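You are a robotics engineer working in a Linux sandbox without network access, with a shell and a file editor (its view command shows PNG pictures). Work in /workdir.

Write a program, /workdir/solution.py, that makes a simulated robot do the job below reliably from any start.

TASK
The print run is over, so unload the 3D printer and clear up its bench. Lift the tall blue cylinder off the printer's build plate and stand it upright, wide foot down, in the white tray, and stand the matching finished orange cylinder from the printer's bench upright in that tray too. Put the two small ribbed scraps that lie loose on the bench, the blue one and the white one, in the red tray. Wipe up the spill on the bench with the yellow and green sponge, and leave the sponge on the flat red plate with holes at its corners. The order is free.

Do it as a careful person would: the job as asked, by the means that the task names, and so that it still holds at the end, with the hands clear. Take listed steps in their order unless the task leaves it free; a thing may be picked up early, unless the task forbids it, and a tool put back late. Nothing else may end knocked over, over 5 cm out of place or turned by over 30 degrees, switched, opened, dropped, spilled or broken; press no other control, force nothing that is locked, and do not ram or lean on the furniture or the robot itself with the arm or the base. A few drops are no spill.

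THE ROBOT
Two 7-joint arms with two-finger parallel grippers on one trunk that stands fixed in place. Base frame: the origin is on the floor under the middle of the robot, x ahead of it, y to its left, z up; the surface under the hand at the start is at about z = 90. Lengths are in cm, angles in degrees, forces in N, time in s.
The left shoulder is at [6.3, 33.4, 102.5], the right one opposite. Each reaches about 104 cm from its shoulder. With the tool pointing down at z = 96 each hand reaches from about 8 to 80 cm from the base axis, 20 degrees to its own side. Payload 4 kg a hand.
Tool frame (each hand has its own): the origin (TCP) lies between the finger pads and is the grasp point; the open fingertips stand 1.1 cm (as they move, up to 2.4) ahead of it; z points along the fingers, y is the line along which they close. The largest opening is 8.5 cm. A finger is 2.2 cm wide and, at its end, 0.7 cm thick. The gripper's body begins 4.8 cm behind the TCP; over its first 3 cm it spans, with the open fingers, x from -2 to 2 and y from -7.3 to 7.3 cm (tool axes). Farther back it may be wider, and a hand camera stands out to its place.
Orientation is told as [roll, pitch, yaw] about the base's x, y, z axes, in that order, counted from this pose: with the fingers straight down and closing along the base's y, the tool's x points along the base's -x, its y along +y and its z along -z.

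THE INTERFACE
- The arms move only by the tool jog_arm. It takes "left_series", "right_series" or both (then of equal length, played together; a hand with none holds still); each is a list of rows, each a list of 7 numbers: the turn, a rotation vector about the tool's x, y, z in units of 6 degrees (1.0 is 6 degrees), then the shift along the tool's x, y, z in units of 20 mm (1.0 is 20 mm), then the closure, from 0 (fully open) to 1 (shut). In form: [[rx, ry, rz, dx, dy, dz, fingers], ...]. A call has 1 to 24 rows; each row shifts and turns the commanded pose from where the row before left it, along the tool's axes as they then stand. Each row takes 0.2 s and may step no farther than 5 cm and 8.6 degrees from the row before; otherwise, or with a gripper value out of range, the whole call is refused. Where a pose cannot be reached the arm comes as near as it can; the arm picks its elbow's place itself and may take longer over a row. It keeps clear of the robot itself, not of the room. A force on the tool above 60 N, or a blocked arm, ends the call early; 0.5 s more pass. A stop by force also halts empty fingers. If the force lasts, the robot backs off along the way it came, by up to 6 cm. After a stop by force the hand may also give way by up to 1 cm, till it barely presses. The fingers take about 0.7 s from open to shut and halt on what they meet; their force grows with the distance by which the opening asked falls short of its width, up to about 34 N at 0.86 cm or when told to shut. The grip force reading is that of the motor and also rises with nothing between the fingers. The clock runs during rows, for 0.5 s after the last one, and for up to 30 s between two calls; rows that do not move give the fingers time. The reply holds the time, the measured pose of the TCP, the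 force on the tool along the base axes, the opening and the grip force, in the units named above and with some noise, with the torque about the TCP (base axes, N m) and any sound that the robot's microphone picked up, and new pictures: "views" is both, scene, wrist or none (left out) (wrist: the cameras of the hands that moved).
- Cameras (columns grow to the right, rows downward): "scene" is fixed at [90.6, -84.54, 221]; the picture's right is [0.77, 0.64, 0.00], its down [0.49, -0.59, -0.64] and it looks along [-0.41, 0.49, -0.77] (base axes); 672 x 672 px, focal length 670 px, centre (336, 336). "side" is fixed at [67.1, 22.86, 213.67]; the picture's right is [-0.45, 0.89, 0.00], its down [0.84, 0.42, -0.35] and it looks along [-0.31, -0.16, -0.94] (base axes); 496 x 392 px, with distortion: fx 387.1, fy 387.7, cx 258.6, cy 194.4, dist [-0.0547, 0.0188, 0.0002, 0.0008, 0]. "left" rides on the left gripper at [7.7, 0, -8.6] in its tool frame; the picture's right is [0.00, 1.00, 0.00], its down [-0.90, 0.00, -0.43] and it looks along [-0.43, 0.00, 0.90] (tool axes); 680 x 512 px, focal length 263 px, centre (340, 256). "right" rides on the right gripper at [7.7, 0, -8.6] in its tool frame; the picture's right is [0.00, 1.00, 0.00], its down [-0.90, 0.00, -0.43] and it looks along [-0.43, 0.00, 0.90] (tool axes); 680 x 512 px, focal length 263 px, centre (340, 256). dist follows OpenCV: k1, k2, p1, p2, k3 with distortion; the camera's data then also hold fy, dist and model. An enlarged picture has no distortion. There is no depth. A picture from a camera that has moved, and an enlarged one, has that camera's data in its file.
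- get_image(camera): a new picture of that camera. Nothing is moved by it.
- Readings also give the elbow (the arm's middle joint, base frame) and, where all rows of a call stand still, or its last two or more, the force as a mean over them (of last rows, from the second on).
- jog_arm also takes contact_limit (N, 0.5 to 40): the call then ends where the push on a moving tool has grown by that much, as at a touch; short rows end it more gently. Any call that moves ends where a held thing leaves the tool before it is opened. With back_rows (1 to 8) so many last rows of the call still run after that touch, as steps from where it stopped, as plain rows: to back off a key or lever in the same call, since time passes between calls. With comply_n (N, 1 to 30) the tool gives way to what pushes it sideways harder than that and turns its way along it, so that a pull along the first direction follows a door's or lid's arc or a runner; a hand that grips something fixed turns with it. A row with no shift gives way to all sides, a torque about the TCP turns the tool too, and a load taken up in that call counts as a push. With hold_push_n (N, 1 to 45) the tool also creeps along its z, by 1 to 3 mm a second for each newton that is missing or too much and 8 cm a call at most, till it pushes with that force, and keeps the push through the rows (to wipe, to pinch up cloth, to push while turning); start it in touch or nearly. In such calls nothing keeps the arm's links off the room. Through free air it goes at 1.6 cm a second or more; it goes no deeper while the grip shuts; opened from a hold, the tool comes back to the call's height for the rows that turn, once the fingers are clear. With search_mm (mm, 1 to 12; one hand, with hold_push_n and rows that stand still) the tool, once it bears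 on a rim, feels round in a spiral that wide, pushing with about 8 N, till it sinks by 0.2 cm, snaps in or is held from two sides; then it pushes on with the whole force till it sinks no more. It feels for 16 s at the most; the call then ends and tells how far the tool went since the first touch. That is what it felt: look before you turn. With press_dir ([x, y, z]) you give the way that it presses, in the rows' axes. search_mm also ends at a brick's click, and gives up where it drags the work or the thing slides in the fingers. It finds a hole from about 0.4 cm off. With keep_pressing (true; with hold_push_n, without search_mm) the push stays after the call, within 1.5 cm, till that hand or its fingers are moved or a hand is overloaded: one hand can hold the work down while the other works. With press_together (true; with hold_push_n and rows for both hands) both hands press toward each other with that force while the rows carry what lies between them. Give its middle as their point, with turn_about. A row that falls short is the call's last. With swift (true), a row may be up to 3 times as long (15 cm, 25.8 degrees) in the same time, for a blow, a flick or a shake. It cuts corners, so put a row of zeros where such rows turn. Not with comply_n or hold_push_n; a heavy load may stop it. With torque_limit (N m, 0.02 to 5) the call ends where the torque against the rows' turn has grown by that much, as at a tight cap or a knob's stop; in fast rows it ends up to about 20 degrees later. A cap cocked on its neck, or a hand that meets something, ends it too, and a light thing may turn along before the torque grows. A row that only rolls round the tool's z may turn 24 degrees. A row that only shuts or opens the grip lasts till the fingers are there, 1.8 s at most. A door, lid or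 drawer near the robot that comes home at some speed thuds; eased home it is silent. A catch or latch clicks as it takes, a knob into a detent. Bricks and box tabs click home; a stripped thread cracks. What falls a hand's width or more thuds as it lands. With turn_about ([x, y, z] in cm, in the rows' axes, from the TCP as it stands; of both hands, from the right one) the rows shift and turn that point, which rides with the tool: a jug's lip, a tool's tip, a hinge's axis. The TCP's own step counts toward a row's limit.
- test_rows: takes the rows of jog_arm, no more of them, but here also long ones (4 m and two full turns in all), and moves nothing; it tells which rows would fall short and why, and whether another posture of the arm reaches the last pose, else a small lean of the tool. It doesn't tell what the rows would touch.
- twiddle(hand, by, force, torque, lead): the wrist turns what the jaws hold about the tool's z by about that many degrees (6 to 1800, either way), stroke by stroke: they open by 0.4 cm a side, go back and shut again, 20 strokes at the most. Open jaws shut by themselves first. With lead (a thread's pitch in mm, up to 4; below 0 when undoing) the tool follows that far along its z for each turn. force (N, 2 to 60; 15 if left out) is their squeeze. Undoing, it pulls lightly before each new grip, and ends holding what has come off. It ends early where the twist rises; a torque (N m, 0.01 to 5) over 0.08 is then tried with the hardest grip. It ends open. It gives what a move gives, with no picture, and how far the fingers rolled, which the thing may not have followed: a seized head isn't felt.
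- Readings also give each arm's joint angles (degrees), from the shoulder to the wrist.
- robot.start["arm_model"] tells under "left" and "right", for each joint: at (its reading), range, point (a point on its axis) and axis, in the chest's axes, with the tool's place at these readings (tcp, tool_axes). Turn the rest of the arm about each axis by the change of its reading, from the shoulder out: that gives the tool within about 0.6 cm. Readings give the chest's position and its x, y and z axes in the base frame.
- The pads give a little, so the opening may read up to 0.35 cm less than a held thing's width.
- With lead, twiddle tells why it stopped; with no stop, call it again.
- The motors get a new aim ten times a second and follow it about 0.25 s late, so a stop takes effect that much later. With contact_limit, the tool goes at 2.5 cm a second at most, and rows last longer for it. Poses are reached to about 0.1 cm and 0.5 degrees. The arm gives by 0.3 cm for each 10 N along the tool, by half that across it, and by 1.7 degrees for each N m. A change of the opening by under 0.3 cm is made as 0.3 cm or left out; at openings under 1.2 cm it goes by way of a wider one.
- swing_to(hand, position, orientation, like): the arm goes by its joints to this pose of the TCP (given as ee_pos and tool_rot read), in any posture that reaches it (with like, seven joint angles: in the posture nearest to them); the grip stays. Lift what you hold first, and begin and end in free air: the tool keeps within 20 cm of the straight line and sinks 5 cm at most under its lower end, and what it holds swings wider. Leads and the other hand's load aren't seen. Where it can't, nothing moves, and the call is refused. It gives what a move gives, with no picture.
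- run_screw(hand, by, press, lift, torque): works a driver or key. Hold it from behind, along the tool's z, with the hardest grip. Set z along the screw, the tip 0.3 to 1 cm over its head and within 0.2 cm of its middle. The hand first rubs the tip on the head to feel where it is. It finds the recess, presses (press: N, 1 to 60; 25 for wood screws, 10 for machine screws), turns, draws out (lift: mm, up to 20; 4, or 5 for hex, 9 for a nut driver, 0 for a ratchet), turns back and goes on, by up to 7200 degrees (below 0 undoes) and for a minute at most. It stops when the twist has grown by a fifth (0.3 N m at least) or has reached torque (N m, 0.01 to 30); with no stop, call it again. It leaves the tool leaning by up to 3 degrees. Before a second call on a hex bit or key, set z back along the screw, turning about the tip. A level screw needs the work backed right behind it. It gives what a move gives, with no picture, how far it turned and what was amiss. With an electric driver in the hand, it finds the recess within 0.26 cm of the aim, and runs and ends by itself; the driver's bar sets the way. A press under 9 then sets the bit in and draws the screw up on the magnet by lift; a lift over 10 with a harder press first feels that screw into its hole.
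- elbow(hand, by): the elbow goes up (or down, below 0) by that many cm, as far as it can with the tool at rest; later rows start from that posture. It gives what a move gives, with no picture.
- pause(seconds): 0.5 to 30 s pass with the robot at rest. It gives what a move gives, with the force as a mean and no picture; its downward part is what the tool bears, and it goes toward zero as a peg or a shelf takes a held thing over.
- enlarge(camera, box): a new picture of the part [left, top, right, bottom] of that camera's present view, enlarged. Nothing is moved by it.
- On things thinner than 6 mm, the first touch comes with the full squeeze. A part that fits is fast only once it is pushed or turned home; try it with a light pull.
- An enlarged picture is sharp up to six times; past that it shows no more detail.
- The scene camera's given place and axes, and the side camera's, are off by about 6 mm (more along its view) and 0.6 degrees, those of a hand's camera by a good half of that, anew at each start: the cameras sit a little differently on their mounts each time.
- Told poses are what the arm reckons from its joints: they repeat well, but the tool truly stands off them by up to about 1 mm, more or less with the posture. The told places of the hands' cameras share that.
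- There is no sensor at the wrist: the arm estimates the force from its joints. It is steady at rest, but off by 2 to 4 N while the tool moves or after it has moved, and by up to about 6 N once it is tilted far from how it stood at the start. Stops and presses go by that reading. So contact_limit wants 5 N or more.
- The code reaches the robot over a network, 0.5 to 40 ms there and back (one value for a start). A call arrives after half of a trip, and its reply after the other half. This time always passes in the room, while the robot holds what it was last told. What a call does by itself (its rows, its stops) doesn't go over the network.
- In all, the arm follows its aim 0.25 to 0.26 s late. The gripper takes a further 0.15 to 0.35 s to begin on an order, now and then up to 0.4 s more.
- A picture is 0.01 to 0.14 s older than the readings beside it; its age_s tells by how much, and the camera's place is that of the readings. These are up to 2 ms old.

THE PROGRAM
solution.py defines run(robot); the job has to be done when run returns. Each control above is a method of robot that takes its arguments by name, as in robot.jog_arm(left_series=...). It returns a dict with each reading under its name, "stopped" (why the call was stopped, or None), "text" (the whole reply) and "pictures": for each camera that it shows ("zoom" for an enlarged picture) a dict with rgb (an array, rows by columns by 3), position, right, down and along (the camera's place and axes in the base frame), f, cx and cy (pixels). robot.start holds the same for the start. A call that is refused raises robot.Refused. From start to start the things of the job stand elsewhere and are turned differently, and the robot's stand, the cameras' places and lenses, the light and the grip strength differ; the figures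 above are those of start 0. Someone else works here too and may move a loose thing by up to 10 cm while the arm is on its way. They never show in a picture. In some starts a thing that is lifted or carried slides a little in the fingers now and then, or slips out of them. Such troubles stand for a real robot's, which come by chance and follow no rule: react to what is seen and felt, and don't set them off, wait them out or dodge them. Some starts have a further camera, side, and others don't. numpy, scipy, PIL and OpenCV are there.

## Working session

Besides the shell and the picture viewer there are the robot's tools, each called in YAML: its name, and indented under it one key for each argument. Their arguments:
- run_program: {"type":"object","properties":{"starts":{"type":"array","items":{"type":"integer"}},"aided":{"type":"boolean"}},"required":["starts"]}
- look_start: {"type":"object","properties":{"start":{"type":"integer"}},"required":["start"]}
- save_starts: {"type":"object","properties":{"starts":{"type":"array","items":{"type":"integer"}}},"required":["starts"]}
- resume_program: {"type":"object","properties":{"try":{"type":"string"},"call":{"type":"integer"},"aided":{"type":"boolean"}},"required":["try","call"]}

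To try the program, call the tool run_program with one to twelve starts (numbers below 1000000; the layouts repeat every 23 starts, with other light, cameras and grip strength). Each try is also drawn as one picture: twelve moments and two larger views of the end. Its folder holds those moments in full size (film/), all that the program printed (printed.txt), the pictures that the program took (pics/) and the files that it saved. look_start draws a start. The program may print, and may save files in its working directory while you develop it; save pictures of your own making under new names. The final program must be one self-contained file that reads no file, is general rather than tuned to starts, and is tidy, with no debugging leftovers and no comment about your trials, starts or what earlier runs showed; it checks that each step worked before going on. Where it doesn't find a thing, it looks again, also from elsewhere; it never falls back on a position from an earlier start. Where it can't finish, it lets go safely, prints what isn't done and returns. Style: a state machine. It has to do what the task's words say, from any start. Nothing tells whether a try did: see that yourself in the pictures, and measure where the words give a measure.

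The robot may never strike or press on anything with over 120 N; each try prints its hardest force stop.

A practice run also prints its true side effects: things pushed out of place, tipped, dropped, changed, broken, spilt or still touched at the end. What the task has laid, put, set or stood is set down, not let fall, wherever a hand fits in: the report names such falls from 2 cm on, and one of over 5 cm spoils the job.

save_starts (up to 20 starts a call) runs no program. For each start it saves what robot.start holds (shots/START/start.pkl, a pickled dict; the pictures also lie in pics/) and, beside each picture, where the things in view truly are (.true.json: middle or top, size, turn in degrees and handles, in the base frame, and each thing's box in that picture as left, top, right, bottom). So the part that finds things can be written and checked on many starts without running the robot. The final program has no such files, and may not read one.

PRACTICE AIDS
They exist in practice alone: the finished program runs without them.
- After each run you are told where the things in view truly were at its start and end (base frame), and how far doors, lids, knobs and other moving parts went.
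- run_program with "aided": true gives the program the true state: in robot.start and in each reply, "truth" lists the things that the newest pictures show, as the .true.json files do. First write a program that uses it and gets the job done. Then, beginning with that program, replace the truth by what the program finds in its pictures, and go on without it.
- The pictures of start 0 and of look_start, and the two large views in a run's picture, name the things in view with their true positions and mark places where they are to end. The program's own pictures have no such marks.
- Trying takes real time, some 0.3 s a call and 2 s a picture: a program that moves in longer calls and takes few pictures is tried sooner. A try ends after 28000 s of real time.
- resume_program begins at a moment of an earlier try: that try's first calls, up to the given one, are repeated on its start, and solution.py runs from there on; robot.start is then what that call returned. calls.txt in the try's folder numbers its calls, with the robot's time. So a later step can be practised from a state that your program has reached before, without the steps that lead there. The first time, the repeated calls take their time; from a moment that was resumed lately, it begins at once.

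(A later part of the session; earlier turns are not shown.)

run_program:
  starts: [201,202,203,207,217,221,208,209,210,211,212,213]

```text
start 201: the program ran to its end; ended at 406 s after 275 calls; force stops 0; side effects: none; picture: runs/029_start201/film.png
truly, at the start (base frame, cm): blue cylinder middle [83.3, 17.7, 106.1], turned -92.0 degrees; finished parts tray top [30.3, -4.7, 90.3], turned 138.0 degrees; printed cylinder middle [22.6, -38.6, 96.8], turned -96.0 degrees; support scrap middle [61.3, 7.1, 90.5], turned 140.0 degrees; scrap tray middle [43.7, 22.8, 91.7], turned 7.0 degrees; support scrap middle [29.0, -21.8, 90.5], turned 34.0 degrees; sponge middle [26.4, 45.9, 91.6]; printed base plate middle [42.7, 37.9, 90.9], turned 26.0 degrees; printer print button middle [61.9, -7.1, 105.2], slid to -0.0 (shut 0.0, open 0.2); printer heat button middle [61.9, -10.3, 105.2], slid to -0.0 (shut 0.0, open 0.2); printer purge button middle [61.9, -13.5, 105.2], slid to -0.0 (shut 0.0, open 0.2); finished parts tray middle [30.3, -4.7, 91.5], turned 138.0 degrees; printer home button middle [61.9, -7.1, 102.4], slid to -0.0 (shut 0.0, open 0.2); printer bed out button middle [61.9, -10.3, 102.4], slid to -0.0 (shut 0.0, open 0.2); printer stop button middle [61.9, -13.5, 102.4], slid to -0.0 (shut 0.0, open 0.2); printer unload button middle [61.9, -7.1, 99.7], slid to -0.0 (shut 0.0, open 0.2)
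truly, at the end (base frame, cm): blue cylinder middle [34.5, -8.1, 97.2], turned -132.0 degrees; finished parts tray top [30.3, -4.7, 90.3], turned 138.0 degrees; printed cylinder middle [26.2, -1.1, 97.2], turned -27.0 degrees; support scrap middle [40.5, 23.3, 90.9], turned -179.0 degrees; scrap tray middle [43.7, 22.8, 91.7], turned 7.0 degrees; support scrap middle [43.6, 22.8, 90.9], turned 81.0 degrees; sponge middle [42.6, 37.7, 93.4]; printed base plate middle [42.7, 37.9, 90.9], turned 26.0 degrees
truly, parts that move: printer print button slides from 0 (shut) to 2 (open) mm: -0 at the start, -0 to -0 on the way, -0 at the end; printer heat button slides from 0 (shut) to 2 (open) mm: -0 at the start, -0 to -0 on the way, -0 at the end; printer purge button slides from 0 (shut) to 2 (open) mm: -0 at the start, -0 to -0 on the way, -0 at the end; printer home button slides from 0 (shut) to 2 (open) mm: -0 at the start, -0 to -0 on the way, -0 at the end; printer bed out button slides from 0 (shut) to 2 (open) mm: -0 at the start, -0 to -0 on the way, -0 at the end; printer stop button slides from 0 (shut) to 2 (open) mm: -0 at the start, -0 to -0 on the way, -0 at the end; printer unload button slides from 0 (shut) to 2 (open) mm: -0 at the start, -0 to -0 on the way, -0 at the end; cable chain slides from 0 (shut) to 52 (open) mm: 0 at the start, 0 to 0 on the way, 0 at the end
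grip (white scrap): stopped in row 5 (right hand): the held thing left
grip (orange cylinder): stopped in row 6 (right hand): the held thing 
The job is done.

start 202: the program ran to its end; ended at 412 s after 280 calls; force stops 0; side effects: none; picture: runs/029_start202/film.png
truly, at the start (base frame, cm): blue cylinder middle [78.3, 7.7, 106.1], turned -92.0 degrees; finished parts tray top [23.2, -10.9, 90.3], turned -72.0 degrees; printed cylinder middle [31.6, -48.3, 96.8], turned 66.0 degrees; support scrap middle [48.0, -8.1, 90.5], turned -151.0 degrees; scrap tray middle [40.8, 16.1, 91.7], turned 170.0 degrees; support scrap middle [19.0, -52.0, 90.5], turned -117.0 degrees; sponge middle [19.0, 36.9, 91.6]; printed base plate middle [34.8, 52.8, 90.9], turned 79.0 degrees; cable chain middle [60.5, 13.7, 122.9], slid to 0.0 (shut 0.0, open 5.2); printer print button middle [56.9, -17.1, 105.2], slid to -0.0 (shut 0.0, open 0.2); printer heat button middle [56.9, -20.3, 105.2], slid to -0.0 (shut 0.0, open 0.2); printer purge button middle [56.9, -23.5, 105.2], slid to -0.0 (shut 0.0, open 0.2); printer home button middle [56.9, -17.1, 102.4], slid to -0.0 (shut 0.0, open 0.2); printer bed out button middle [56.9, -20.3, 102.4], slid to -0.0 (shut 0.0, open 0.2); printer stop button middle [56.9, -23.5, 102.4], slid to -0.0 (shut 0.0, open 0.2); support scrap middle [40.7, 12.2, 90.9], turned -126.0 degrees
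truly, at the end (base frame, cm): blue cylinder middle [26.0, -15.5, 97.2], turned -145.0 degrees; finished parts tray top [23.2, -10.9, 90.3], turned -72.0 degrees; printed cylinder middle [21.5, -5.6, 97.2], turned -105.0 degrees; support scrap middle [44.3, 16.6, 90.9], turned -110.0 degrees; scrap tray middle [40.8, 16.1, 91.7], turned 170.0 degrees; support scrap middle [40.8, 17.3, 90.9], turned -40.0 degrees; sponge middle [35.4, 52.9, 93.4]; printed base plate middle [34.8, 52.8, 90.9], turned 79.0 degrees; sanding block middle [50.5, 64.0, 91.5], turned -32.0 degrees
truly, parts that move: cable chain slides from 0 (shut) to 52 (open) mm: 0 at the start, 0 to 0 on the way, 0 at the end; printer print button slides from 0 (shut) to 2 (open) mm: -0 at the start, -0 to -0 on the way, -0 at the end; printer heat button slides from 0 (shut) to 2 (open) mm: -0 at the start, -0 to -0 on the way, -0 at the end; printer purge button slides from 0 (shut) to 2 (open) mm: -0 at the start, -0 to -0 on the way, -0 at the end; printer home button slides from 0 (shut) to 2 (open) mm: -0 at the start, -0 to -0 on the way, -0 at the end; printer bed out button slides from 0 (shut) to 2 (open) mm: -0 at the start, -0 to -0 on the way, -0 at the end; printer stop button slides from 0 (shut) to 2 (open) mm: -0 at the start, -0 to -0 on the way, -0 at the end; printer unload button slides from 0 (shut) to 2 (open) mm: -0 at the start, -0 to -0 on the way, -0 at the end
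carry (orange cylinder): stopped in row 11 (right hand): the held thin
The job is done.

start 203: the program ran to its end; ended at 334 s after 217 calls; force stops 0; side effects: none; picture: runs/029_start203/film.png
truly, at the start (base frame, cm): blue cylinder middle [78.3, -37.3, 106.1], turned -92.0 degrees; finished parts tray top [25.8, -58.5, 90.3], turned 153.0 degrees; printed cylinder middle [18.0, -85.0, 96.8], turned -161.0 degrees; support scrap middle [54.7, -60.1, 90.5], turned -74.0 degrees; scrap tray middle [40.9, -32.6, 91.7], turned -20.0 degrees; support scrap middle [37.3, -96.3, 90.5], turned -129.0 degrees; sponge middle [24.7, -4.2, 91.6]; printed base plate middle [36.0, -11.8, 90.9], turned 92.0 degrees; open glue pot middle [47.0, -6.5, 90.9], turned -90.0 degrees; foam glue dabber middle [51.5, -12.5, 92.5]; cable chain middle [60.5, -31.3, 122.9], slid to 0.0 (shut 0.0, open 5.2); laptop lid middle [68.4, 5.4, 102.2], turned to 123.0 degrees (shut 0.0, open 135.0); support scrap middle [43.6, -37.2, 90.9], turned 90.0 degrees; support scrap middle [41.7, -28.8, 90.9], turned 44.0 degrees; sanding block middle [50.5, 19.0, 91.5], turned -32.0 degrees; printer gantry middle [67.3, -38.6, 121.9], slid to 0.0 (shut 0.0, open 16.2)
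truly, at the end (base frame, cm): blue cylinder middle [31.6, -59.3, 97.2], turned 168.0 degrees; finished parts tray top [25.8, -58.5, 90.3], turned 153.0 degrees; printed cylinder middle [20.8, -55.9, 97.2], turned -150.0 degrees; support scrap middle [36.7, -31.0, 90.9], turned 70.0 degrees; scrap tray middle [40.9, -32.6, 91.7], turned -20.0 degrees; support scrap middle [42.1, -33.2, 90.9], turned -40.0 degrees; sponge middle [35.9, -12.1, 93.4]; printed base plate middle [36.0, -11.3, 90.9], turned 92.0 degrees; finished parts tray middle [25.8, -58.5, 91.5], turned 153.0 degrees; parts scale tare button middle [47.4, 50.5, 91.9], slid to -0.0 (shut 0.0, open 0.2); printer print button middle [56.9, -62.1, 105.2], slid to -0.0 (shut 0.0, open 0.2); printer heat button middle [56.9, -65.3, 105.2], slid to -0.0 (shut 0.0, open 0.2); printer purge button middle [56.9, -68.5, 105.2], slid to -0.0 (shut 0.0, open 0.2); printer home button middle [56.9, -62.1, 102.4], slid to -0.0 (shut 0.0, open 0.2); printer bed out button middle [56.9, -65.3, 102.4], slid to -0.0 (shut 0.0, open 0.2); printer stop button middle [56.9, -68.5, 102.4], slid to -0.0 (shut 0.0, open 0.2)
truly, parts that move: cable chain slides from 0 (shut) to 52 (open) mm: 0 at the start, 0 to 0 on the way, 0 at the end; laptop lid turns from 0 (shut) to 135 (open) degrees: 123 at the start, 123 to 123 on the way, 123 at the end; printer gantry slides from 0 (shut) to 162 (open) mm: 0 at the start, 0 to 0 on the way, 0 at the end; parts scale tare button slides from 0 (shut) to 2 (open) mm: -0 at the start, -0 to -0 on the way, -0 at the end; printer print button slides from 0 (shut) to 2 (open) mm: -0 at the start, -0 to -0 on the way, -0 at the end; printer home button slides from 0 (shut) to 2 (open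) mm: -0 at the start, -0 to -0 on the way, -0 at the end; printer heat button slides from 0 (shut) to 2 (open) mm: -0 at the start, -0 to -0 on the way, -0 at the end; printer purge button slides from 0 (shut) to 2 (open) mm: -0 at the start, -0 to -0 on the way, -0 at the end
The job is done.

start 207: the program ran to its end; ended at 317 s after 215 calls; force stops 0; side effects: none; picture: runs/029_start207/film.png
truly, at the start (base frame, cm): blue cylinder middle [78.3, 2.7, 106.1], turned -92.0 degrees; finished parts tray top [25.1, -17.7, 90.3], turned 103.0 degrees; printed cylinder middle [20.2, -58.3, 96.8], turned 55.0 degrees; support scrap middle [46.0, -19.8, 90.5], turned 108.0 degrees; scrap tray middle [42.4, 14.5, 91.7], turned -9.0 degrees; support scrap middle [33.9, -52.3, 90.5], turned 146.0 degrees; sponge middle [23.3, 24.7, 91.6]; printed base plate middle [35.1, 44.5, 90.9], turned -138.0 degrees; cable chain middle [60.5, 8.7, 122.9], slid to 0.0 (shut 0.0, open 5.2); printer print button middle [56.9, -22.1, 105.2], slid to -0.0 (shut 0.0, open 0.2); printer heat button middle [56.9, -25.3, 105.2], slid to -0.0 (shut 0.0, open 0.2); support scrap middle [45.9, 10.5, 90.9], turned 101.0 degrees; support scrap middle [42.5, 18.4, 90.9], turned 55.0 degrees; printer purge button middle [56.9, -28.5, 105.2], slid to -0.0 (shut 0.0, open 0.2); printer home button middle [56.9, -22.1, 102.4], slid to -0.0 (shut 0.0, open 0.2); printer bed out button middle [56.9, -25.3, 102.4], slid to -0.0 (shut 0.0, open 0.2)
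truly, at the end (base frame, cm): blue cylinder middle [25.8, -22.4, 97.2], turned -162.0 degrees; finished parts tray top [25.1, -17.7, 90.3], turned 103.0 degrees; printed cylinder middle [24.0, -12.1, 97.2], turned 155.0 degrees; support scrap middle [38.6, 13.6, 90.9], turned 160.0 degrees; scrap tray middle [42.4, 14.5, 91.7], turned -9.0 degrees; support scrap middle [43.6, 14.1, 90.9], turned -100.0 degrees; sponge middle [35.1, 44.3, 93.4]; printed base plate middle [35.1, 44.5, 90.9], turned -138.0 degrees; sanding block middle [50.5, 59.0, 91.5], turned -32.0 degrees
truly, parts that move: cable chain slides from 0 (shut) to 52 (open) mm: 0 at the start, 0 to 0 on the way, 0 at the end; printer print button slides from 0 (shut) to 2 (open) mm: -0 at the start, -0 to -0 on the way, -0 at the end; printer heat button slides from 0 (shut) to 2 (open) mm: -0 at the start, -0 to -0 on the way, -0 at the end; printer purge button slides from 0 (shut) to 2 (open) mm: -0 at the start, -0 to -0 on the way, -0 at the end; printer home button slides from 0 (shut) to 2 (open) mm: -0 at the start, -0 to -0 on the way, -0 at the end; printer bed out button slides from 0 (shut) to 2 (open) mm: -0 at the start, -0 to -0 on the way, -0 at the end; printer stop button slides from 0 (shut) to 2 (open) mm: -0 at the start, -0 to -0 on the way, -0 at the end; printer unload button slides from 0 (shut) to 2 (open) mm: -0 at the start, -0 to -0 on the way, -0 at the end
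The job is done.

start 217: the program ran to its end; ended at 328 s after 224 calls; force stops 0; side effects: none; picture: runs/029_start217/film.png
truly, at the start (base frame, cm): blue cylinder middle [78.3, 2.7, 106.1], turned -92.0 degrees; finished parts tray top [36.9, -21.3, 90.3], turned 1.0 degrees; printed cylinder middle [20.0, -48.1, 96.8], turned -173.0 degrees; support scrap middle [29.4, -8.1, 90.5], turned -106.0 degrees; scrap tray middle [39.9, 9.9, 91.7], turned -12.0 degrees; support scrap middle [25.2, -62.0, 90.5], turned 167.0 degrees; sponge middle [22.8, 36.6, 91.6]; printed base plate middle [37.5, 24.0, 90.9], turned -6.0 degrees; printer heat button middle [56.9, -25.3, 105.2], slid to -0.0 (shut 0.0, open 0.2); printer purge button middle [56.9, -28.5, 105.2], slid to -0.0 (shut 0.0, open 0.2); printer print button middle [56.9, -22.1, 105.2], slid to -0.0 (shut 0.0, open 0.2); cable chain middle [60.5, 8.7, 122.9], slid to 0.0 (shut 0.0, open 5.2); printer bed out button middle [56.9, -25.3, 102.4], slid to -0.0 (shut 0.0, open 0.2); printer stop button middle [56.9, -28.5, 102.4], slid to -0.0 (shut 0.0, open 0.2); printer home button middle [56.9, -22.1, 102.4], slid to -0.0 (shut 0.0, open 0.2); printer load button middle [56.9, -25.3, 99.7], slid to -0.0 (shut 0.0, open 0.2)
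truly, at the end (base frame, cm): blue cylinder middle [42.2, -20.7, 97.2], turned -112.0 degrees; finished parts tray top [36.9, -21.3, 90.3], turned 1.0 degrees; printed cylinder middle [31.3, -21.4, 97.2], turned -113.0 degrees; support scrap middle [36.2, 9.2, 90.9], turned -70.0 degrees; scrap tray middle [39.9, 9.9, 91.7], turned -12.0 degrees; support scrap middle [39.7, 8.7, 90.9], turned -80.0 degrees; sponge middle [37.4, 23.9, 93.4]; printed base plate middle [37.5, 24.0, 90.9], turned -6.0 degrees; sanding block middle [50.5, 59.0, 91.5], turned -32.0 degrees; memory stick middle [50.0, -39.2, 93.0], turned -90.0 degrees
truly, parts that move: printer heat button slides from 0 (shut) to 2 (open) mm: -0 at the start, -0 to -0 on the way, -0 at the end; printer purge button slides from 0 (shut) to 2 (open) mm: -0 at the start, -0 to -0 on the way, -0 at the end; printer print button slides from 0 (shut) to 2 (open) mm: -0 at the start, -0 to -0 on the way, -0 at the end; cable chain slides from 0 (shut) to 52 (open) mm: 0 at the start, 0 to 0 on the way, 0 at the end; printer bed out button slides from 0 (shut) to 2 (open) mm: -0 at the start, -0 to -0 on the way, -0 at the end; printer stop button slides from 0 (shut) to 2 (open) mm: -0 at the start, -0 to -0 on the way, -0 at the end; printer home button slides from 0 (shut) to 2 (open) mm: -0 at the start, -0 to -0 on the way, -0 at the end; printer load button slides from 0 (shut) to 2 (open) mm: -0 at the start, -0 to -0 on the way, -0 at the end
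The job is done.

start 221: the program ran to its end; ended at 460 s after 361 calls; force stops 0; side effects: cylinder orange tipped; cylinder orange on the floor; picture: runs/029_start221/film.png
truly, at the start (base frame, cm): blue cylinder middle [78.3, 12.7, 106.1], turned -92.0 degrees; finished parts tray top [24.1, -7.2, 90.3], turned -67.0 degrees; printed cylinder middle [17.7, -47.9, 96.8], turned -172.0 degrees; support scrap middle [51.3, -6.0, 90.5], turned 101.0 degrees; scrap tray middle [39.2, 18.9, 91.7], turned 87.0 degrees; support scrap middle [27.1, -41.3, 90.5], turned -33.0 degrees; sponge middle [27.5, 49.0, 91.6]; printed base plate middle [35.9, 34.3, 90.9], turned 11.0 degrees; printer print button middle [56.9, -12.1, 105.2], slid to -0.0 (shut 0.0, open 0.2); printer heat button middle [56.9, -15.3, 105.2], slid to -0.0 (shut 0.0, open 0.2); cable chain middle [60.5, 18.7, 122.9], slid to 0.0 (shut 0.0, open 5.2); printer purge button middle [56.9, -18.5, 105.2], slid to -0.0 (shut 0.0, open 0.2); printer home button middle [56.9, -12.1, 102.4], slid to -0.0 (shut 0.0, open 0.2); printer bed out button middle [56.9, -15.3, 102.4], slid to -0.0 (shut 0.0, open 0.2); support scrap middle [35.3, 18.6, 90.9], turned 151.0 degrees; printer stop button middle [56.9, -18.5, 102.4], slid to -0.0 (shut 0.0, open 0.2)
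truly, at the end (base frame, cm): blue cylinder middle [27.9, -11.9, 97.2], turned -142.0 degrees; finished parts tray top [24.1, -7.2, 90.3], turned -67.0 degrees; printed cylinder middle [-48.9, -48.7, 2.3], turned -100.0 degrees; support scrap middle [40.0, 15.2, 90.9], turned -170.0 degrees; scrap tray middle [39.2, 18.9, 91.7], turned 87.0 degrees; support scrap middle [40.5, 18.7, 90.9], turned 20.0 degrees; sponge middle [36.0, 33.9, 93.4]; printed base plate middle [35.9, 34.3, 90.9], turned 11.0 degrees; open glue pot middle [47.0, 43.5, 90.9], turned -90.0 degrees; sanding block middle [50.5, 69.0, 91.5], turned -32.0 degrees
truly, parts that move: printer print button slides from 0 (shut) to 2 (open) mm: -0 at the start, -0 to -0 on the way, -0 at the end; printer heat button slides from 0 (shut) to 2 (open) mm: -0 at the start, -0 to -0 on the way, -0 at the end; cable chain slides from 0 (shut) to 52 (open) mm: 0 at the start, 0 to 0 on the way, 0 at the end; printer purge button slides from 0 (shut) to 2 (open) mm: -0 at the start, -0 to -0 on the way, -0 at the end; printer home button slides from 0 (shut) to 2 (open) mm: -0 at the start, -0 to -0 on the way, -0 at the end; printer bed out button slides from 0 (shut) to 2 (open) mm: -0 at the start, -0 to -0 on the way, -0 at the end; printer stop button slides from 0 (shut) to 2 (open) mm: -0 at the start, -0 to -0 on the way, -0 at the end; printer gantry slides from 0 (shut) to 162 (open) mm: 0 at the start, 0 to 0 on the way, 0 at the end
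grip (blue scrap): the fingers closed to 0.0 cm
grip (orange cylinder): stopped in row 6 (right hand): the held thing 
find (orange cylinder): the orange cylinder is nowhere to be seen
find (orange cylinder): the orange cylinder is nowhere to be seen
find (orange cylinder): the orange cylinder is nowhere to be seen
Not done: the orange cylinder is not in the white tray.

start 208: the program ran to its end; ended at 292 s after 205 calls; force stops 1, the hardest at 60 N; side effects: none; picture: runs/029_start208/film.png
truly, at the start (base frame, cm): blue cylinder middle [83.3, 2.7, 106.1], turned -92.0 degrees; finished parts tray top [32.5, -16.3, 90.3], turned 131.0 degrees; printed cylinder middle [35.2, -48.6, 96.8], turned -73.0 degrees; support scrap middle [56.0, -11.7, 90.5], turned 65.0 degrees; scrap tray middle [45.0, 7.0, 91.7], turned -90.0 degrees; support scrap middle [26.5, -35.9, 90.5], turned -110.0 degrees; sponge middle [27.1, 20.7, 91.6]; printed base plate middle [46.7, 24.5, 90.9], turned -177.0 degrees; cable chain middle [65.5, 8.7, 122.9], slid to 0.0 (shut 0.0, open 5.2); finished parts tray middle [32.5, -16.3, 91.5], turned 131.0 degrees; support scrap middle [41.6, 2.9, 90.9], turned 20.0 degrees; printer print button middle [61.9, -22.1, 105.2], slid to -0.0 (shut 0.0, open 0.2); printer heat button middle [61.9, -25.3, 105.2], slid to -0.0 (shut 0.0, open 0.2); support scrap middle [48.9, 7.5, 90.9], turned -26.0 degrees; printer purge button middle [61.9, -28.5, 105.2], slid to -0.0 (shut 0.0, open 0.2); printer home button middle [61.9, -22.1, 102.4], slid to -0.0 (shut 0.0, open 0.2)
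truly, at the end (base frame, cm): blue cylinder middle [28.8, -11.4, 97.2], turned -143.0 degrees; finished parts tray top [32.5, -16.3, 90.3], turned 131.0 degrees; printed cylinder middle [36.0, -20.3, 97.2], turned -23.0 degrees; support scrap middle [46.3, 4.5, 90.9], turned -31.0 degrees; scrap tray middle [45.0, 7.0, 91.7], turned -90.0 degrees; support scrap middle [44.0, 9.4, 90.9], turned -60.0 degrees; sponge middle [46.7, 24.5, 93.4]; printed base plate middle [46.7, 24.5, 90.9], turned -177.0 degrees
truly, parts that move: cable chain slides from 0 (shut) to 52 (open) mm: 0 at the start, 0 to 0 on the way, 0 at the end; printer print button slides from 0 (shut) to 2 (open) mm: -0 at the start, -0 to -0 on the way, -0 at the end; printer heat button slides from 0 (shut) to 2 (open) mm: -0 at the start, -0 to -0 on the way, -0 at the end; printer purge button slides from 0 (shut) to 2 (open) mm: -0 at the start, -0 to -0 on the way, -0 at the end; printer home button slides from 0 (shut) to 2 (open) mm: -0 at the start, -0 to -0 on the way, -0 at the end; printer bed out button slides from 0 (shut) to 2 (open) mm: -0 at the start, -0 to -0 on the way, -0 at the end; printer stop button slides from 0 (shut) to 2 (open) mm: -0 at the start, -0 to -0 on the way, -0 at the end; printer unload button slides from 0 (shut) to 2 (open) mm: -0 at the start, -0 to -0 on the way, -0 at the end
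The job is done.

start 209: the program ran to its end; ended at 315 s after 214 calls; force stops 0; side effects: none; picture: runs/029_start209/film.png
truly, at the start (base frame, cm): blue cylinder middle [83.3, 7.7, 106.1], turned -92.0 degrees; finished parts tray top [31.8, -21.3, 90.3], turned 178.0 degrees; printed cylinder middle [32.2, -51.9, 96.8], turned -179.0 degrees; support scrap middle [59.5, -4.0, 90.5], turned -30.0 degrees; scrap tray middle [42.7, 9.4, 91.7], turned -1.0 degrees; support scrap middle [24.4, -40.3, 90.5], turned 162.0 degrees; sponge middle [28.3, 39.2, 91.6]; printed base plate middle [42.2, 40.8, 90.9], turned 2.0 degrees; finished parts tray middle [31.8, -21.3, 91.5], turned 178.0 degrees; support scrap middle [42.2, 13.3, 90.9], turned 63.0 degrees; cable chain middle [65.5, 13.7, 122.9], slid to 0.0 (shut 0.0, open 5.2); support scrap middle [46.8, 6.0, 90.9], turned 109.0 degrees; printer print button middle [61.9, -17.1, 105.2], slid to -0.0 (shut 0.0, open 0.2); printer heat button middle [61.9, -20.3, 105.2], slid to -0.0 (shut 0.0, open 0.2); printer purge button middle [61.9, -23.5, 105.2], slid to -0.0 (shut 0.0, open 0.2); printer home button middle [61.9, -17.1, 102.4], slid to -0.0 (shut 0.0, open 0.2)
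truly, at the end (base frame, cm): blue cylinder middle [37.3, -22.5, 97.2], turned -122.0 degrees; finished parts tray top [31.8, -21.3, 90.3], turned 178.0 degrees; printed cylinder middle [26.2, -21.2, 97.2], turned -110.0 degrees; support scrap middle [44.6, 11.3, 90.9], turned 4.0 degrees; scrap tray middle [42.7, 9.4, 91.7], turned -1.0 degrees; support scrap middle [42.6, 8.1, 90.9], turned -130.0 degrees; sponge middle [41.9, 40.7, 93.4]; printed base plate middle [42.2, 40.8, 90.9], turned 2.0 degrees
truly, parts that move: cable chain slides from 0 (shut) to 52 (open) mm: 0 at the start, 0 to 0 on the way, 0 at the end; printer print button slides from 0 (shut) to 2 (open) mm: -0 at the start, -0 to -0 on the way, -0 at the end; printer heat button slides from 0 (shut) to 2 (open) mm: -0 at the start, -0 to -0 on the way, -0 at the end; printer purge button slides from 0 (shut) to 2 (open) mm: -0 at the start, -0 to -0 on the way, -0 at the end; printer home button slides from 0 (shut) to 2 (open) mm: -0 at the start, -0 to -0 on the way, -0 at the end; printer bed out button slides from 0 (shut) to 2 (open) mm: -0 at the start, -0 to -0 on the way, -0 at the end; printer stop button slides from 0 (shut) to 2 (open) mm: -0 at the start, -0 to -0 on the way, -0 at the end; printer unload button slides from 0 (shut) to 2 (open) mm: -0 at the start, -0 to -0 on the way, -0 at the end
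The job is done.

start 210: the program ran to its end; ended at 331 s after 223 calls; force stops 0; side effects: none; picture: runs/029_start210/film.png
truly, at the start (base frame, cm): blue cylinder middle [83.3, 7.7, 106.1], turned -92.0 degrees; finished parts tray top [29.7, -14.8, 90.3], turned 74.0 degrees; printed cylinder middle [24.2, -46.2, 96.8], turned -143.0 degrees; support scrap middle [57.9, 16.1, 90.5], turned -19.0 degrees; scrap tray middle [47.3, 14.9, 91.7], turned 86.0 degrees; support scrap middle [42.8, -46.8, 90.5], turned 64.0 degrees; sponge middle [30.9, 39.3, 91.6]; printed base plate middle [44.0, 31.0, 90.9], turned -90.0 degrees; finished parts tray middle [29.7, -14.8, 91.5], turned 74.0 degrees; printer print button middle [61.9, -17.1, 105.2], slid to -0.0 (shut 0.0, open 0.2); support scrap middle [43.4, 14.6, 90.9], turned 150.0 degrees; printer heat button middle [61.9, -20.3, 105.2], slid to -0.0 (shut 0.0, open 0.2); printer home button middle [61.9, -17.1, 102.4], slid to -0.0 (shut 0.0, open 0.2); printer purge button middle [61.9, -23.5, 105.2], slid to -0.0 (shut 0.0, open 0.2); cable chain middle [65.5, 13.7, 122.9], slid to 0.0 (shut 0.0, open 5.2); printer bed out button middle [61.9, -20.3, 102.4], slid to -0.0 (shut 0.0, open 0.2)
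truly, at the end (base frame, cm): blue cylinder middle [29.5, -20.2, 97.2], turned -162.0 degrees; finished parts tray top [29.7, -14.8, 90.3], turned 74.0 degrees; printed cylinder middle [30.8, -9.5, 97.2], turned -73.0 degrees; support scrap middle [46.4, 18.7, 90.9], turned 61.0 degrees; scrap tray middle [47.3, 14.9, 91.7], turned 86.0 degrees; support scrap middle [48.5, 13.5, 90.9], turned 140.0 degrees; sponge middle [44.1, 31.2, 93.4]; printed base plate middle [44.0, 31.0, 90.9], turned -90.0 degrees
truly, parts that move: printer print button slides from 0 (shut) to 2 (open) mm: -0 at the start, -0 to -0 on the way, -0 at the end; printer heat button slides from 0 (shut) to 2 (open) mm: -0 at the start, -0 to -0 on the way, -0 at the end; printer home button slides from 0 (shut) to 2 (open) mm: -0 at the start, -0 to -0 on the way, -0 at the end; printer purge button slides from 0 (shut) to 2 (open) mm: -0 at the start, -0 to -0 on the way, -0 at the end; cable chain slides from 0 (shut) to 52 (open) mm: 0 at the start, 0 to 0 on the way, 0 at the end; printer bed out button slides from 0 (shut) to 2 (open) mm: -0 at the start, -0 to -0 on the way, -0 at the end; printer gantry slides from 0 (shut) to 162 (open) mm: 0 at the start, 0 to 0 on the way, 0 at the end; print head slides from 0 (shut) to 100 (open) mm: 0 at the start, 0 to 0 on the way, 0 at the end
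The job is done.

start 211: the program ran to its end; ended at 363 s after 242 calls; force stops 0; side effects: none; picture: runs/029_start211/film.png
truly, at the start (base frame, cm): blue cylinder middle [88.3, 12.7, 106.1], turned -92.0 degrees; finished parts tray top [46.8, -11.3, 90.3], turned 176.0 degrees; printed cylinder middle [43.4, -27.4, 96.8], turned 173.0 degrees; support scrap middle [63.6, 24.1, 90.5], turned 57.0 degrees; scrap tray middle [53.0, 15.0, 91.7], turned 94.0 degrees; support scrap middle [29.7, -17.5, 90.5], turned -50.0 degrees; sponge middle [31.5, 33.1, 91.6]; printed base plate middle [39.7, 51.8, 90.9], turned 74.0 degrees; printer print button middle [66.9, -12.1, 105.2], slid to -0.0 (shut 0.0, open 0.2); printer heat button middle [66.9, -15.3, 105.2], slid to -0.0 (shut 0.0, open 0.2); printer home button middle [66.9, -12.1, 102.4], slid to -0.0 (shut 0.0, open 0.2); printer purge button middle [66.9, -18.5, 105.2], slid to -0.0 (shut 0.0, open 0.2); printer bed out button middle [66.9, -15.3, 102.4], slid to -0.0 (shut 0.0, open 0.2); finished parts tray middle [46.8, -11.3, 91.5], turned 176.0 degrees; printer unload button middle [66.9, -12.1, 99.7], slid to -0.0 (shut 0.0, open 0.2); printer stop button middle [66.9, -18.5, 102.4], slid to -0.0 (shut 0.0, open 0.2)
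truly, at the end (base frame, cm): blue cylinder middle [41.2, -10.5, 97.2], turned -98.0 degrees; finished parts tray top [46.8, -11.3, 90.3], turned 176.0 degrees; printed cylinder middle [52.4, -11.8, 97.2], turned -167.0 degrees; support scrap middle [53.5, 11.3, 90.9], turned 11.0 degrees; scrap tray middle [53.0, 15.0, 91.7], turned 94.0 degrees; support scrap middle [53.5, 14.8, 90.9], turned 1.0 degrees; sponge middle [39.8, 51.7, 93.4]; printed base plate middle [39.7, 51.8, 90.9], turned 74.0 degrees
truly, parts that move: printer print button slides from 0 (shut) to 2 (open) mm: -0 at the start, -0 to -0 on the way, -0 at the end; printer heat button slides from 0 (shut) to 2 (open) mm: -0 at the start, -0 to -0 on the way, -0 at the end; printer home button slides from 0 (shut) to 2 (open) mm: -0 at the start, -0 to -0 on the way, -0 at the end; printer purge button slides from 0 (shut) to 2 (open) mm: -0 at the start, -0 to -0 on the way, -0 at the end; printer bed out button slides from 0 (shut) to 2 (open) mm: -0 at the start, -0 to -0 on the way, -0 at the end; printer unload button slides from 0 (shut) to 2 (open) mm: -0 at the start, -0 to -0 on the way, -0 at the end; printer stop button slides from 0 (shut) to 2 (open) mm: -0 at the start, -0 to -0 on the way, -0 at the end; cable chain slides from 0 (shut) to 52 (open) mm: 0 at the start, 0 to 0 on the way, 0 at the end
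grip (blue scrap): the fingers closed to 0.0 cm
The job is done.

start 212: the program ran to its end; ended at 305 s after 209 calls; force stops 0; side effects: none; picture: runs/029_start212/film.png
truly, at the start (base frame, cm): blue cylinder middle [83.3, 7.7, 106.1], turned -92.0 degrees; finished parts tray top [35.8, -13.4, 90.3], turned -161.0 degrees; printed cylinder middle [44.3, -48.0, 96.8], turned -13.0 degrees; support scrap middle [33.4, 1.0, 90.5], turned 159.0 degrees; scrap tray middle [45.3, 9.8, 91.7], turned 76.0 degrees; support scrap middle [34.6, -28.5, 90.5], turned 101.0 degrees; sponge middle [30.2, 43.1, 91.6]; printed base plate middle [37.7, 26.7, 90.9], turned 77.0 degrees; finished parts tray middle [35.8, -13.4, 91.5], turned -161.0 degrees; printer print button middle [61.9, -17.1, 105.2], slid to -0.0 (shut 0.0, open 0.2); support scrap middle [41.4, 10.2, 90.9], turned 140.0 degrees; printer heat button middle [61.9, -20.3, 105.2], slid to -0.0 (shut 0.0, open 0.2); printer purge button middle [61.9, -23.5, 105.2], slid to -0.0 (shut 0.0, open 0.2); printer home button middle [61.9, -17.1, 102.4], slid to -0.0 (shut 0.0, open 0.2); printer bed out button middle [61.9, -20.3, 102.4], slid to -0.0 (shut 0.0, open 0.2); cable chain middle [65.5, 13.7, 122.9], slid to 0.0 (shut 0.0, open 5.2)
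truly, at the end (base frame, cm): blue cylinder middle [40.9, -12.9, 97.2], turned -85.0 degrees; finished parts tray top [35.8, -13.4, 90.3], turned -161.0 degrees; printed cylinder middle [30.6, -15.5, 97.2], turned 47.0 degrees; support scrap middle [44.8, 13.0, 90.9], turned 150.0 degrees; scrap tray middle [45.3, 9.8, 91.7], turned 76.0 degrees; support scrap middle [46.3, 8.1, 90.9], turned 140.0 degrees; sponge middle [37.8, 26.7, 93.4]; printed base plate middle [37.7, 26.7, 90.9], turned 77.0 degrees
truly, parts that move: printer print button slides from 0 (shut) to 2 (open) mm: -0 at the start, -0 to -0 on the way, -0 at the end; printer heat button slides from 0 (shut) to 2 (open) mm: -0 at the start, -0 to -0 on the way, -0 at the end; printer purge button slides from 0 (shut) to 2 (open) mm: -0 at the start, -0 to -0 on the way, -0 at the end; printer home button slides from 0 (shut) to 2 (open) mm: -0 at the start, -0 to -0 on the way, -0 at the end; printer bed out button slides from 0 (shut) to 2 (open) mm: -0 at the start, -0 to -0 on the way, -0 at the end; cable chain slides from 0 (shut) to 52 (open) mm: 0 at the start, 0 to 0 on the way, 0 at the end; printer gantry slides from 0 (shut) to 162 (open) mm: 0 at the start, 0 to 0 on the way, 0 at the end; print head slides from 0 (shut) to 100 (open) mm: 0 at the start, 0 to 0 on the way, 0 at the end
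The job is done.

start 213: the program ran to its end; ended at 516 s after 406 calls; force stops 0; side effects: none; picture: runs/029_start213/film.png
truly, at the start (base frame, cm): blue cylinder middle [83.3, 12.7, 106.1], turned -92.0 degrees; finished parts tray top [33.3, -6.9, 90.3], turned -2.0 degrees; printed cylinder middle [24.6, -48.8, 96.8], turned -63.0 degrees; support scrap middle [49.7, 0.3, 90.5], turned -5.0 degrees; scrap tray middle [45.3, 21.9, 91.7], turned -153.0 degrees; support scrap middle [32.4, -51.7, 90.5], turned -107.0 degrees; sponge middle [23.0, 41.1, 91.6]; printed base plate middle [41.1, 47.7, 90.9], turned 114.0 degrees; finished parts tray middle [33.3, -6.9, 91.5], turned -2.0 degrees; support scrap middle [40.1, 23.0, 90.9], turned -43.0 degrees; printer heat button middle [61.9, -15.3, 105.2], slid to -0.0 (shut 0.0, open 0.2); printer print button middle [61.9, -12.1, 105.2], slid to -0.0 (shut 0.0, open 0.2); printer purge button middle [61.9, -18.5, 105.2], slid to -0.0 (shut 0.0, open 0.2); printer bed out button middle [61.9, -15.3, 102.4], slid to -0.0 (shut 0.0, open 0.2); printer home button middle [61.9, -12.1, 102.4], slid to -0.0 (shut 0.0, open 0.2); printer stop button middle [61.9, -18.5, 102.4], slid to -0.0 (shut 0.0, open 0.2)
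truly, at the end (base frame, cm): blue cylinder middle [38.7, -7.2, 97.2], turned -72.0 degrees; finished parts tray top [33.3, -6.9, 90.3], turned -2.0 degrees; printed cylinder middle [27.3, -7.9, 97.2], turned 25.0 degrees; support scrap middle [43.9, 21.1, 90.9], turned 0.0 degrees; scrap tray middle [45.3, 21.9, 91.7], turned -153.0 degrees; support scrap middle [36.4, -33.9, 90.9], turned 118.0 degrees; sponge middle [41.2, 47.4, 93.4]; printed base plate middle [41.1, 47.7, 90.9], turned 114.0 degrees
truly, parts that move: printer heat button slides from 0 (shut) to 2 (open) mm: -0 at the start, -0 to -0 on the way, -0 at the end; printer print button slides from 0 (shut) to 2 (open) mm: -0 at the start, -0 to -0 on the way, -0 at the end; printer purge button slides from 0 (shut) to 2 (open) mm: -0 at the start, -0 to -0 on the way, -0 at the end; printer bed out button slides from 0 (shut) to 2 (open) mm: -0 at the start, -0 to -0 on the way, -0 at the end; printer home button slides from 0 (shut) to 2 (open) mm: -0 at the start, -0 to -0 on the way, -0 at the end; printer stop button slides from 0 (shut) to 2 (open) mm: -0 at the start, -0 to -0 on the way, -0 at the end; cable chain slides from 0 (shut) to 52 (open) mm: 0 at the start, 0 to 0 on the way, 0 at the end; printer gantry slides from 0 (shut) to 162 (open) mm: 0 at the start, 0 to 0 on the way, 0 at the end
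grip (white scrap): stopped in row 3 (right hand): the held thing left
carry (white scrap): stopped in row 8 (right hand): the held thing lef
find (white scrap): the white scrap is nowhere to be seen
grip (white scrap): it is no longer there
reach (white scrap): there is no clear way to grasp it
find (white scrap): the white scrap is nowhere to be seen
Not done: the white scrap is not in the red tray.
```

```bash
cd /workdir && grep -n "INWARD" runs/029_*/log.txt; echo; awk '/== REACH orange/{f=1} f' runs/029_start221/log.txt | grep -v UNTWIST | head -40 | cut -c1-200; echo; grep -n -B12 -A8 "stop" runs/029_start208/log.txt | grep -B12 -A8 -i "force" | cut -c1-200 | head -60
```

```text
runs/029_start201/log.txt:132:  INWARD [26.66 45.8  94.5 ] [29.7 45.8 94.5]
runs/029_start201/log.txt:203:  INWARD [ 22.7  -38.35 102.1 ] [ 29.91 -38.35 102.1 ]
runs/029_start202/log.txt:42:  INWARD [ 19.06 -51.95  94.14] [ 24.89 -51.95  94.14]
runs/029_start202/log.txt:102:  INWARD [20.55 35.28 94.65] [26.05 35.28 94.65]
runs/029_start203/log.txt:176:  INWARD [ 18.14 -84.97 102.1 ] [ 25.24 -84.97 102.1 ]
runs/029_start207/log.txt:169:  INWARD [ 20.41 -58.42 102.1 ] [ 24.89 -58.42 102.1 ]
runs/029_start208/log.txt:41:  INWARD [ 26.59 -35.77  94.14] [ 30.11 -35.77  94.14]
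runs/029_start208/log.txt:98:  INWARD [27.1  20.68 94.5 ] [30.03 20.68 94.5 ]
runs/029_start209/log.txt:44:  INWARD [ 24.48 -40.12  94.14] [ 29.66 -40.12  94.14]
runs/029_start210/log.txt:178:  INWARD [ 24.44 -46.15 102.1 ] [ 29.97 -46.15 102.1 ]
runs/029_start211/log.txt:117:  INWARD [31.52 32.94 94.5 ] [34.88 32.94 94.5 ]
runs/029_start213/log.txt:144:  INWARD [22.87 40.78 94.5 ] [29.99 40.78 94.5 ]
runs/029_start213/log.txt:217:  INWARD [ 24.78 -48.97 102.1 ] [ 30.01 -48.97 102.1 ]
runs/029_start217/log.txt:99:  INWARD [22.87 36.45 94.5 ] [24.99 36.45 94.5 ]
runs/029_start217/log.txt:175:  INWARD [ 20.06 -47.87 102.1 ] [ 24.72 -47.87 102.1 ]
runs/029_start221/log.txt:193:  INWARD [ 18.02 -47.81 102.1 ] [ 25.02 -47.81 102.1 ]

== REACH orange cylinder call 196 cpu 26
  fingers 7.5 7.52 z 121.34
  grasp right [ 17.92 -47.93 100.6  246.23   0.     0.  ] open 7.5 room 3.0 0.5s
== GRIP orange cylinder call 199 cpu 26
 look 200_right [18, -48, 110, 246, 0, 0] w 7.52 j [-16, -20, 22, 111, 8, 88, 51]
  find orange cylinder [ 17.99 -47.83  90.  ] yaw 0 | [(0.88)]
 look 202_right [18, -48, 107, 246, 0, 0] w 7.52 j [-16, -19, 23, 116, 8, 82, 52]
  find orange cylinder [ 18.02 -47.81  90.  ] yaw 0 | [(0.89)]
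  feel left 0.04 [ 18.03 -47.84 100.59]
  fingers 0 3.08 z 100.61
  INWARD [ 18.02 -47.81 102.1 ] [ 25.02 -47.81 102.1 ]
  stop row 6 (right hand): the held thing left the tool; the commanded  [ 25.04 -47.81 108.87] w 0.0
!! SETBACK stopped in row 6 (right hand): the held thing left the tool; the commanded pose is now the measured one
PRINT grip (orange cylinder): stopped in row 6 (right hand): the held thing left the tool; the commanded pose is now the measured one
== RECOVER orange cylinder call 208 cpu 27
  fingers 6.0 6.03 z 108.86
== CHOOSE orange cylinder call 213 cpu 27
== FIND orange cylinder call 213 cpu 27
 look 216_right [25, -9, 122, 227, 0, 0] w 6.03 j [24, 0, -28, 74, 0, 105, 48]
  find white tray [24.16 -7.12 90.  ] yaw 112 | [(np.float32(0.099), (1.0), (1.0), ([14, 14, 14, 14]))]
 look 219_right [22, -48, 121, 223, 0, 0] w 6.03 j [-15, -13, 20, 86, 4, 106, 35]
  find orange cylinder None | [0]
 look 222_right [23, -48, 122, 220, 0, 0] w 6.03 j [-15, -12, 18, 85, 4, 106, 34]
  find orange cylinder None | [0]
 look 225_right [30, -51, 122, 217, 0, 0] w 6.03 j [-15, -1, 22, 76, 0, 104, 38]
  find orange cylinder None | [0]
 look 228_right [31, -27, 122, 225, 0, 0] w 6.03 j [8, -6, -4, 81, 0, 105, 47]
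  find orange cylinder None | [0]
 look 231_right [43, -51, 120, 212, 15, 1] w 6.03 j [-15, 5, 20, 76, -10, 88, 34]
  find orange cylinder None | [0]
 look 234_right [45, -32, 120, 226, 12, 9] w 6.03 j [-1, 3, 6, 77, -11, 89, 46]
  find orange cylinder None | [0]
 look 237_right [33, -1, 122, 230, 0, 0] w 6.03 j [36, 17, -22, 56, 7, 108, 45]
  find orange cylinder None | [0]
 look 240_right [48, -8, 120, 214, 8, 13] w 6.03 j [17, 16, -12, 61, -4, 90, 31]
  find orange cylinder None | [0]
 look 245_left [34, 26, 122, 55, 0, 0] w 7.69 j [44, -4, 28, 78, 2, 105, 124]
  find orange cylinder None | [(0.0)]
 look 248_left [46, 22, 121, 45, 17, 6] w 7.69 j [45, 4, 24, 76, 11, 87, 139]
  find orange cylinder None | [0]

27- look 024_right [47, -2, 115, 250, -3, 15] w 8.51 j [24, 24, -8, 59, -11, 92, 68]
28-  find red tray [45.16  7.1  90.  ] yaw 90 | [(0.95)]
29-  litter [([41.8, 2.9], [1.2, 1.1]), ([49.0, 7.5], [1.2, 1.6])]
30- look 027_right [25, -39, 110, 256, 0, 0] w 8.51 j [-2, -17, 11, 110, 3, 87, 72]
31-  find white scrap [ 26.51 -35.83  90.  ] yaw 61 area 4.5 | [[((3.2), ([ 27., -36.]), 4.5)]]
32-== REACH white scrap call 27 cpu 3
33-  fingers 4.09 4.07 z 110.01
34-  grasp right [ 26.51 -35.83  92.64 246.59   0.     0.  ] open 4.09 room 3.0 1.0s
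35-== GRIP white scrap call 30 cpu 4
36- look 031_right [26, -36, 100, 247, 0, 0] w 4.07 j [0, -11, 7, 126, 1, 65, 66]
37-  find white scrap [ 26.59 -35.77  90.  ] yaw 61 area 4.9 | [[((3.6), ([ 27., -36.]), 4.9)]]
38-  feel left 0.07 [ 26.64 -35.74  92.6 ]
39:  stop row 5 (right hand): the force on the tool passed its limit at 60 [ 26.67 -35.77  92.78] w 1.41
40-  fingers 0 1.41 z 92.78
41-  INWARD [ 26.59 -35.77  94.14] [ 30.11 -35.77  94.14]
42-== CARRY white scrap call 38 cpu 4
43-  place ([44.0, 9.5, 93.4, 251.3, 0.0, 0.0], 1.36, 0.5) 0.1s
44- look 042_right [44, 10, 97, 251, 0, 0] w 1.41 j [41, 40, -15, 63, 10, 78, 65]
45-  find red tray [44.96  7.18 90.  ] yaw 89 | [(0.94)]
46-== SET_DOWN white scrap call 42 cpu 4
47-  feel left 0.14 [43.91  9.45 94.47]
--
90-== REACH sponge call 87 cpu 13
91-  fingers 8.5 8.51 z 113.23
92-  grasp left [ 27.08  20.74  93.   122.05   0.     0.  ] open 8.5 room 3.0 1.2s
93-== GRIP sponge call 89 cpu 15
94- look 090_left [27, 21, 102, 122, 0, 0] w 8.51 j [19, -6, -9, 118, -1, 69, 62]
95-  find sponge [27.1  20.68 90.  ] yaw 91 | [(0.93)]
96-  feel left 0.04 [27.1  20.64 93.  ]
97-  fingers 4.9 5.21 z 93.11
98-  INWARD [27.1  20.68 94.5 ] [30.03 20.68 94.5 ]
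99- look 098_left [30, 21, 102, 119, 0, 0] w 5.17 j [18, -3, -8, 114, -1, 68, 64]
100-  in hand (array([0., 0., 0.]), array([0., 0., 0.])) [0.9  0.96]
101-== WIPE sponge call 98 cpu 15
102:  stop row 12 (left hand): the force on the tool changed by as much as  [31.73  3.66 93.14] w 5.21
103-  feel left 0.73 [31.73  3.66 93.14]
104-  stroke [31.71  3.72 93.11] [25.71 14.11 93.11]
105:  stop row 11 (left hand): the force on the tool changed by as much as  [31.75  3.66 93.11] w 5.21
106-  feel left 0.7 [31.75  3.66 93.11]
107-  stroke [31.71  3.72 93.11] [25.71 14.11 93.11]
108- look 115_left [35, 14, 109, 74, 0, 0] w 5.17 j [18, 6, -17, 93, 1, 82, 105]
109-  in hand (array([0., 0., 0.]), array([0., 0., 0.])) [0.89 0.97]
110-  clean True [array([0.  , 0.02, 0.03, 0.03])]
111-== CARRY sponge call 115 cpu 16
112-  place ([46.7, 24.6, 94.9, 195.1, 0.2, 0.0], 3.0, 1.0) 0.2s
113- look 118_left [47, 25, 99, 196, 0, 0] w 5.17 j [17, 18, 7, 96, -2, 66, -13]
114-  in hand (array([0., 0., 0.]), array([0., 0., 0.])) [0.91 0.96]
115-== SET_DOWN sponge call 118 cpu 16
116-  feel left 0.05 [46.65 24.62 96.07]
117:  stop row 16 (left hand): the force on the tool changed by as much as  [46.7  24.56 94.8 ] w 5.21
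118-  feel left 1.39 [46.7  24.56 94.8 ]
119-  fingers 7.6 7.6 z 94.66
120-== CHECK sponge call 122 cpu 16
121- look 125_left [43, 25, 115, 194, 0, 0] w 7.6 j [17, 9, 6, 77, -1, 94, -12]
122-  find sponge [46.6  24.55 91.8 ] yaw -177 | [(0.98)]
123-  clutter now [([56.0, 28.0], [1.0, 1.0]), ([55.0, -38.0], [3.0, 1.0]), ([56.0, 60.0], [4.0, 5.0])]
124-== CHOOSE sponge call 125 cpu 16
125-== FIND blue cylinder call 125 cpu 16
--
135- look 140_right [57, 3, 110, 298, 86, 0] w 6.99 j [65, 33, 6, 112, 112, 68, 31]
```

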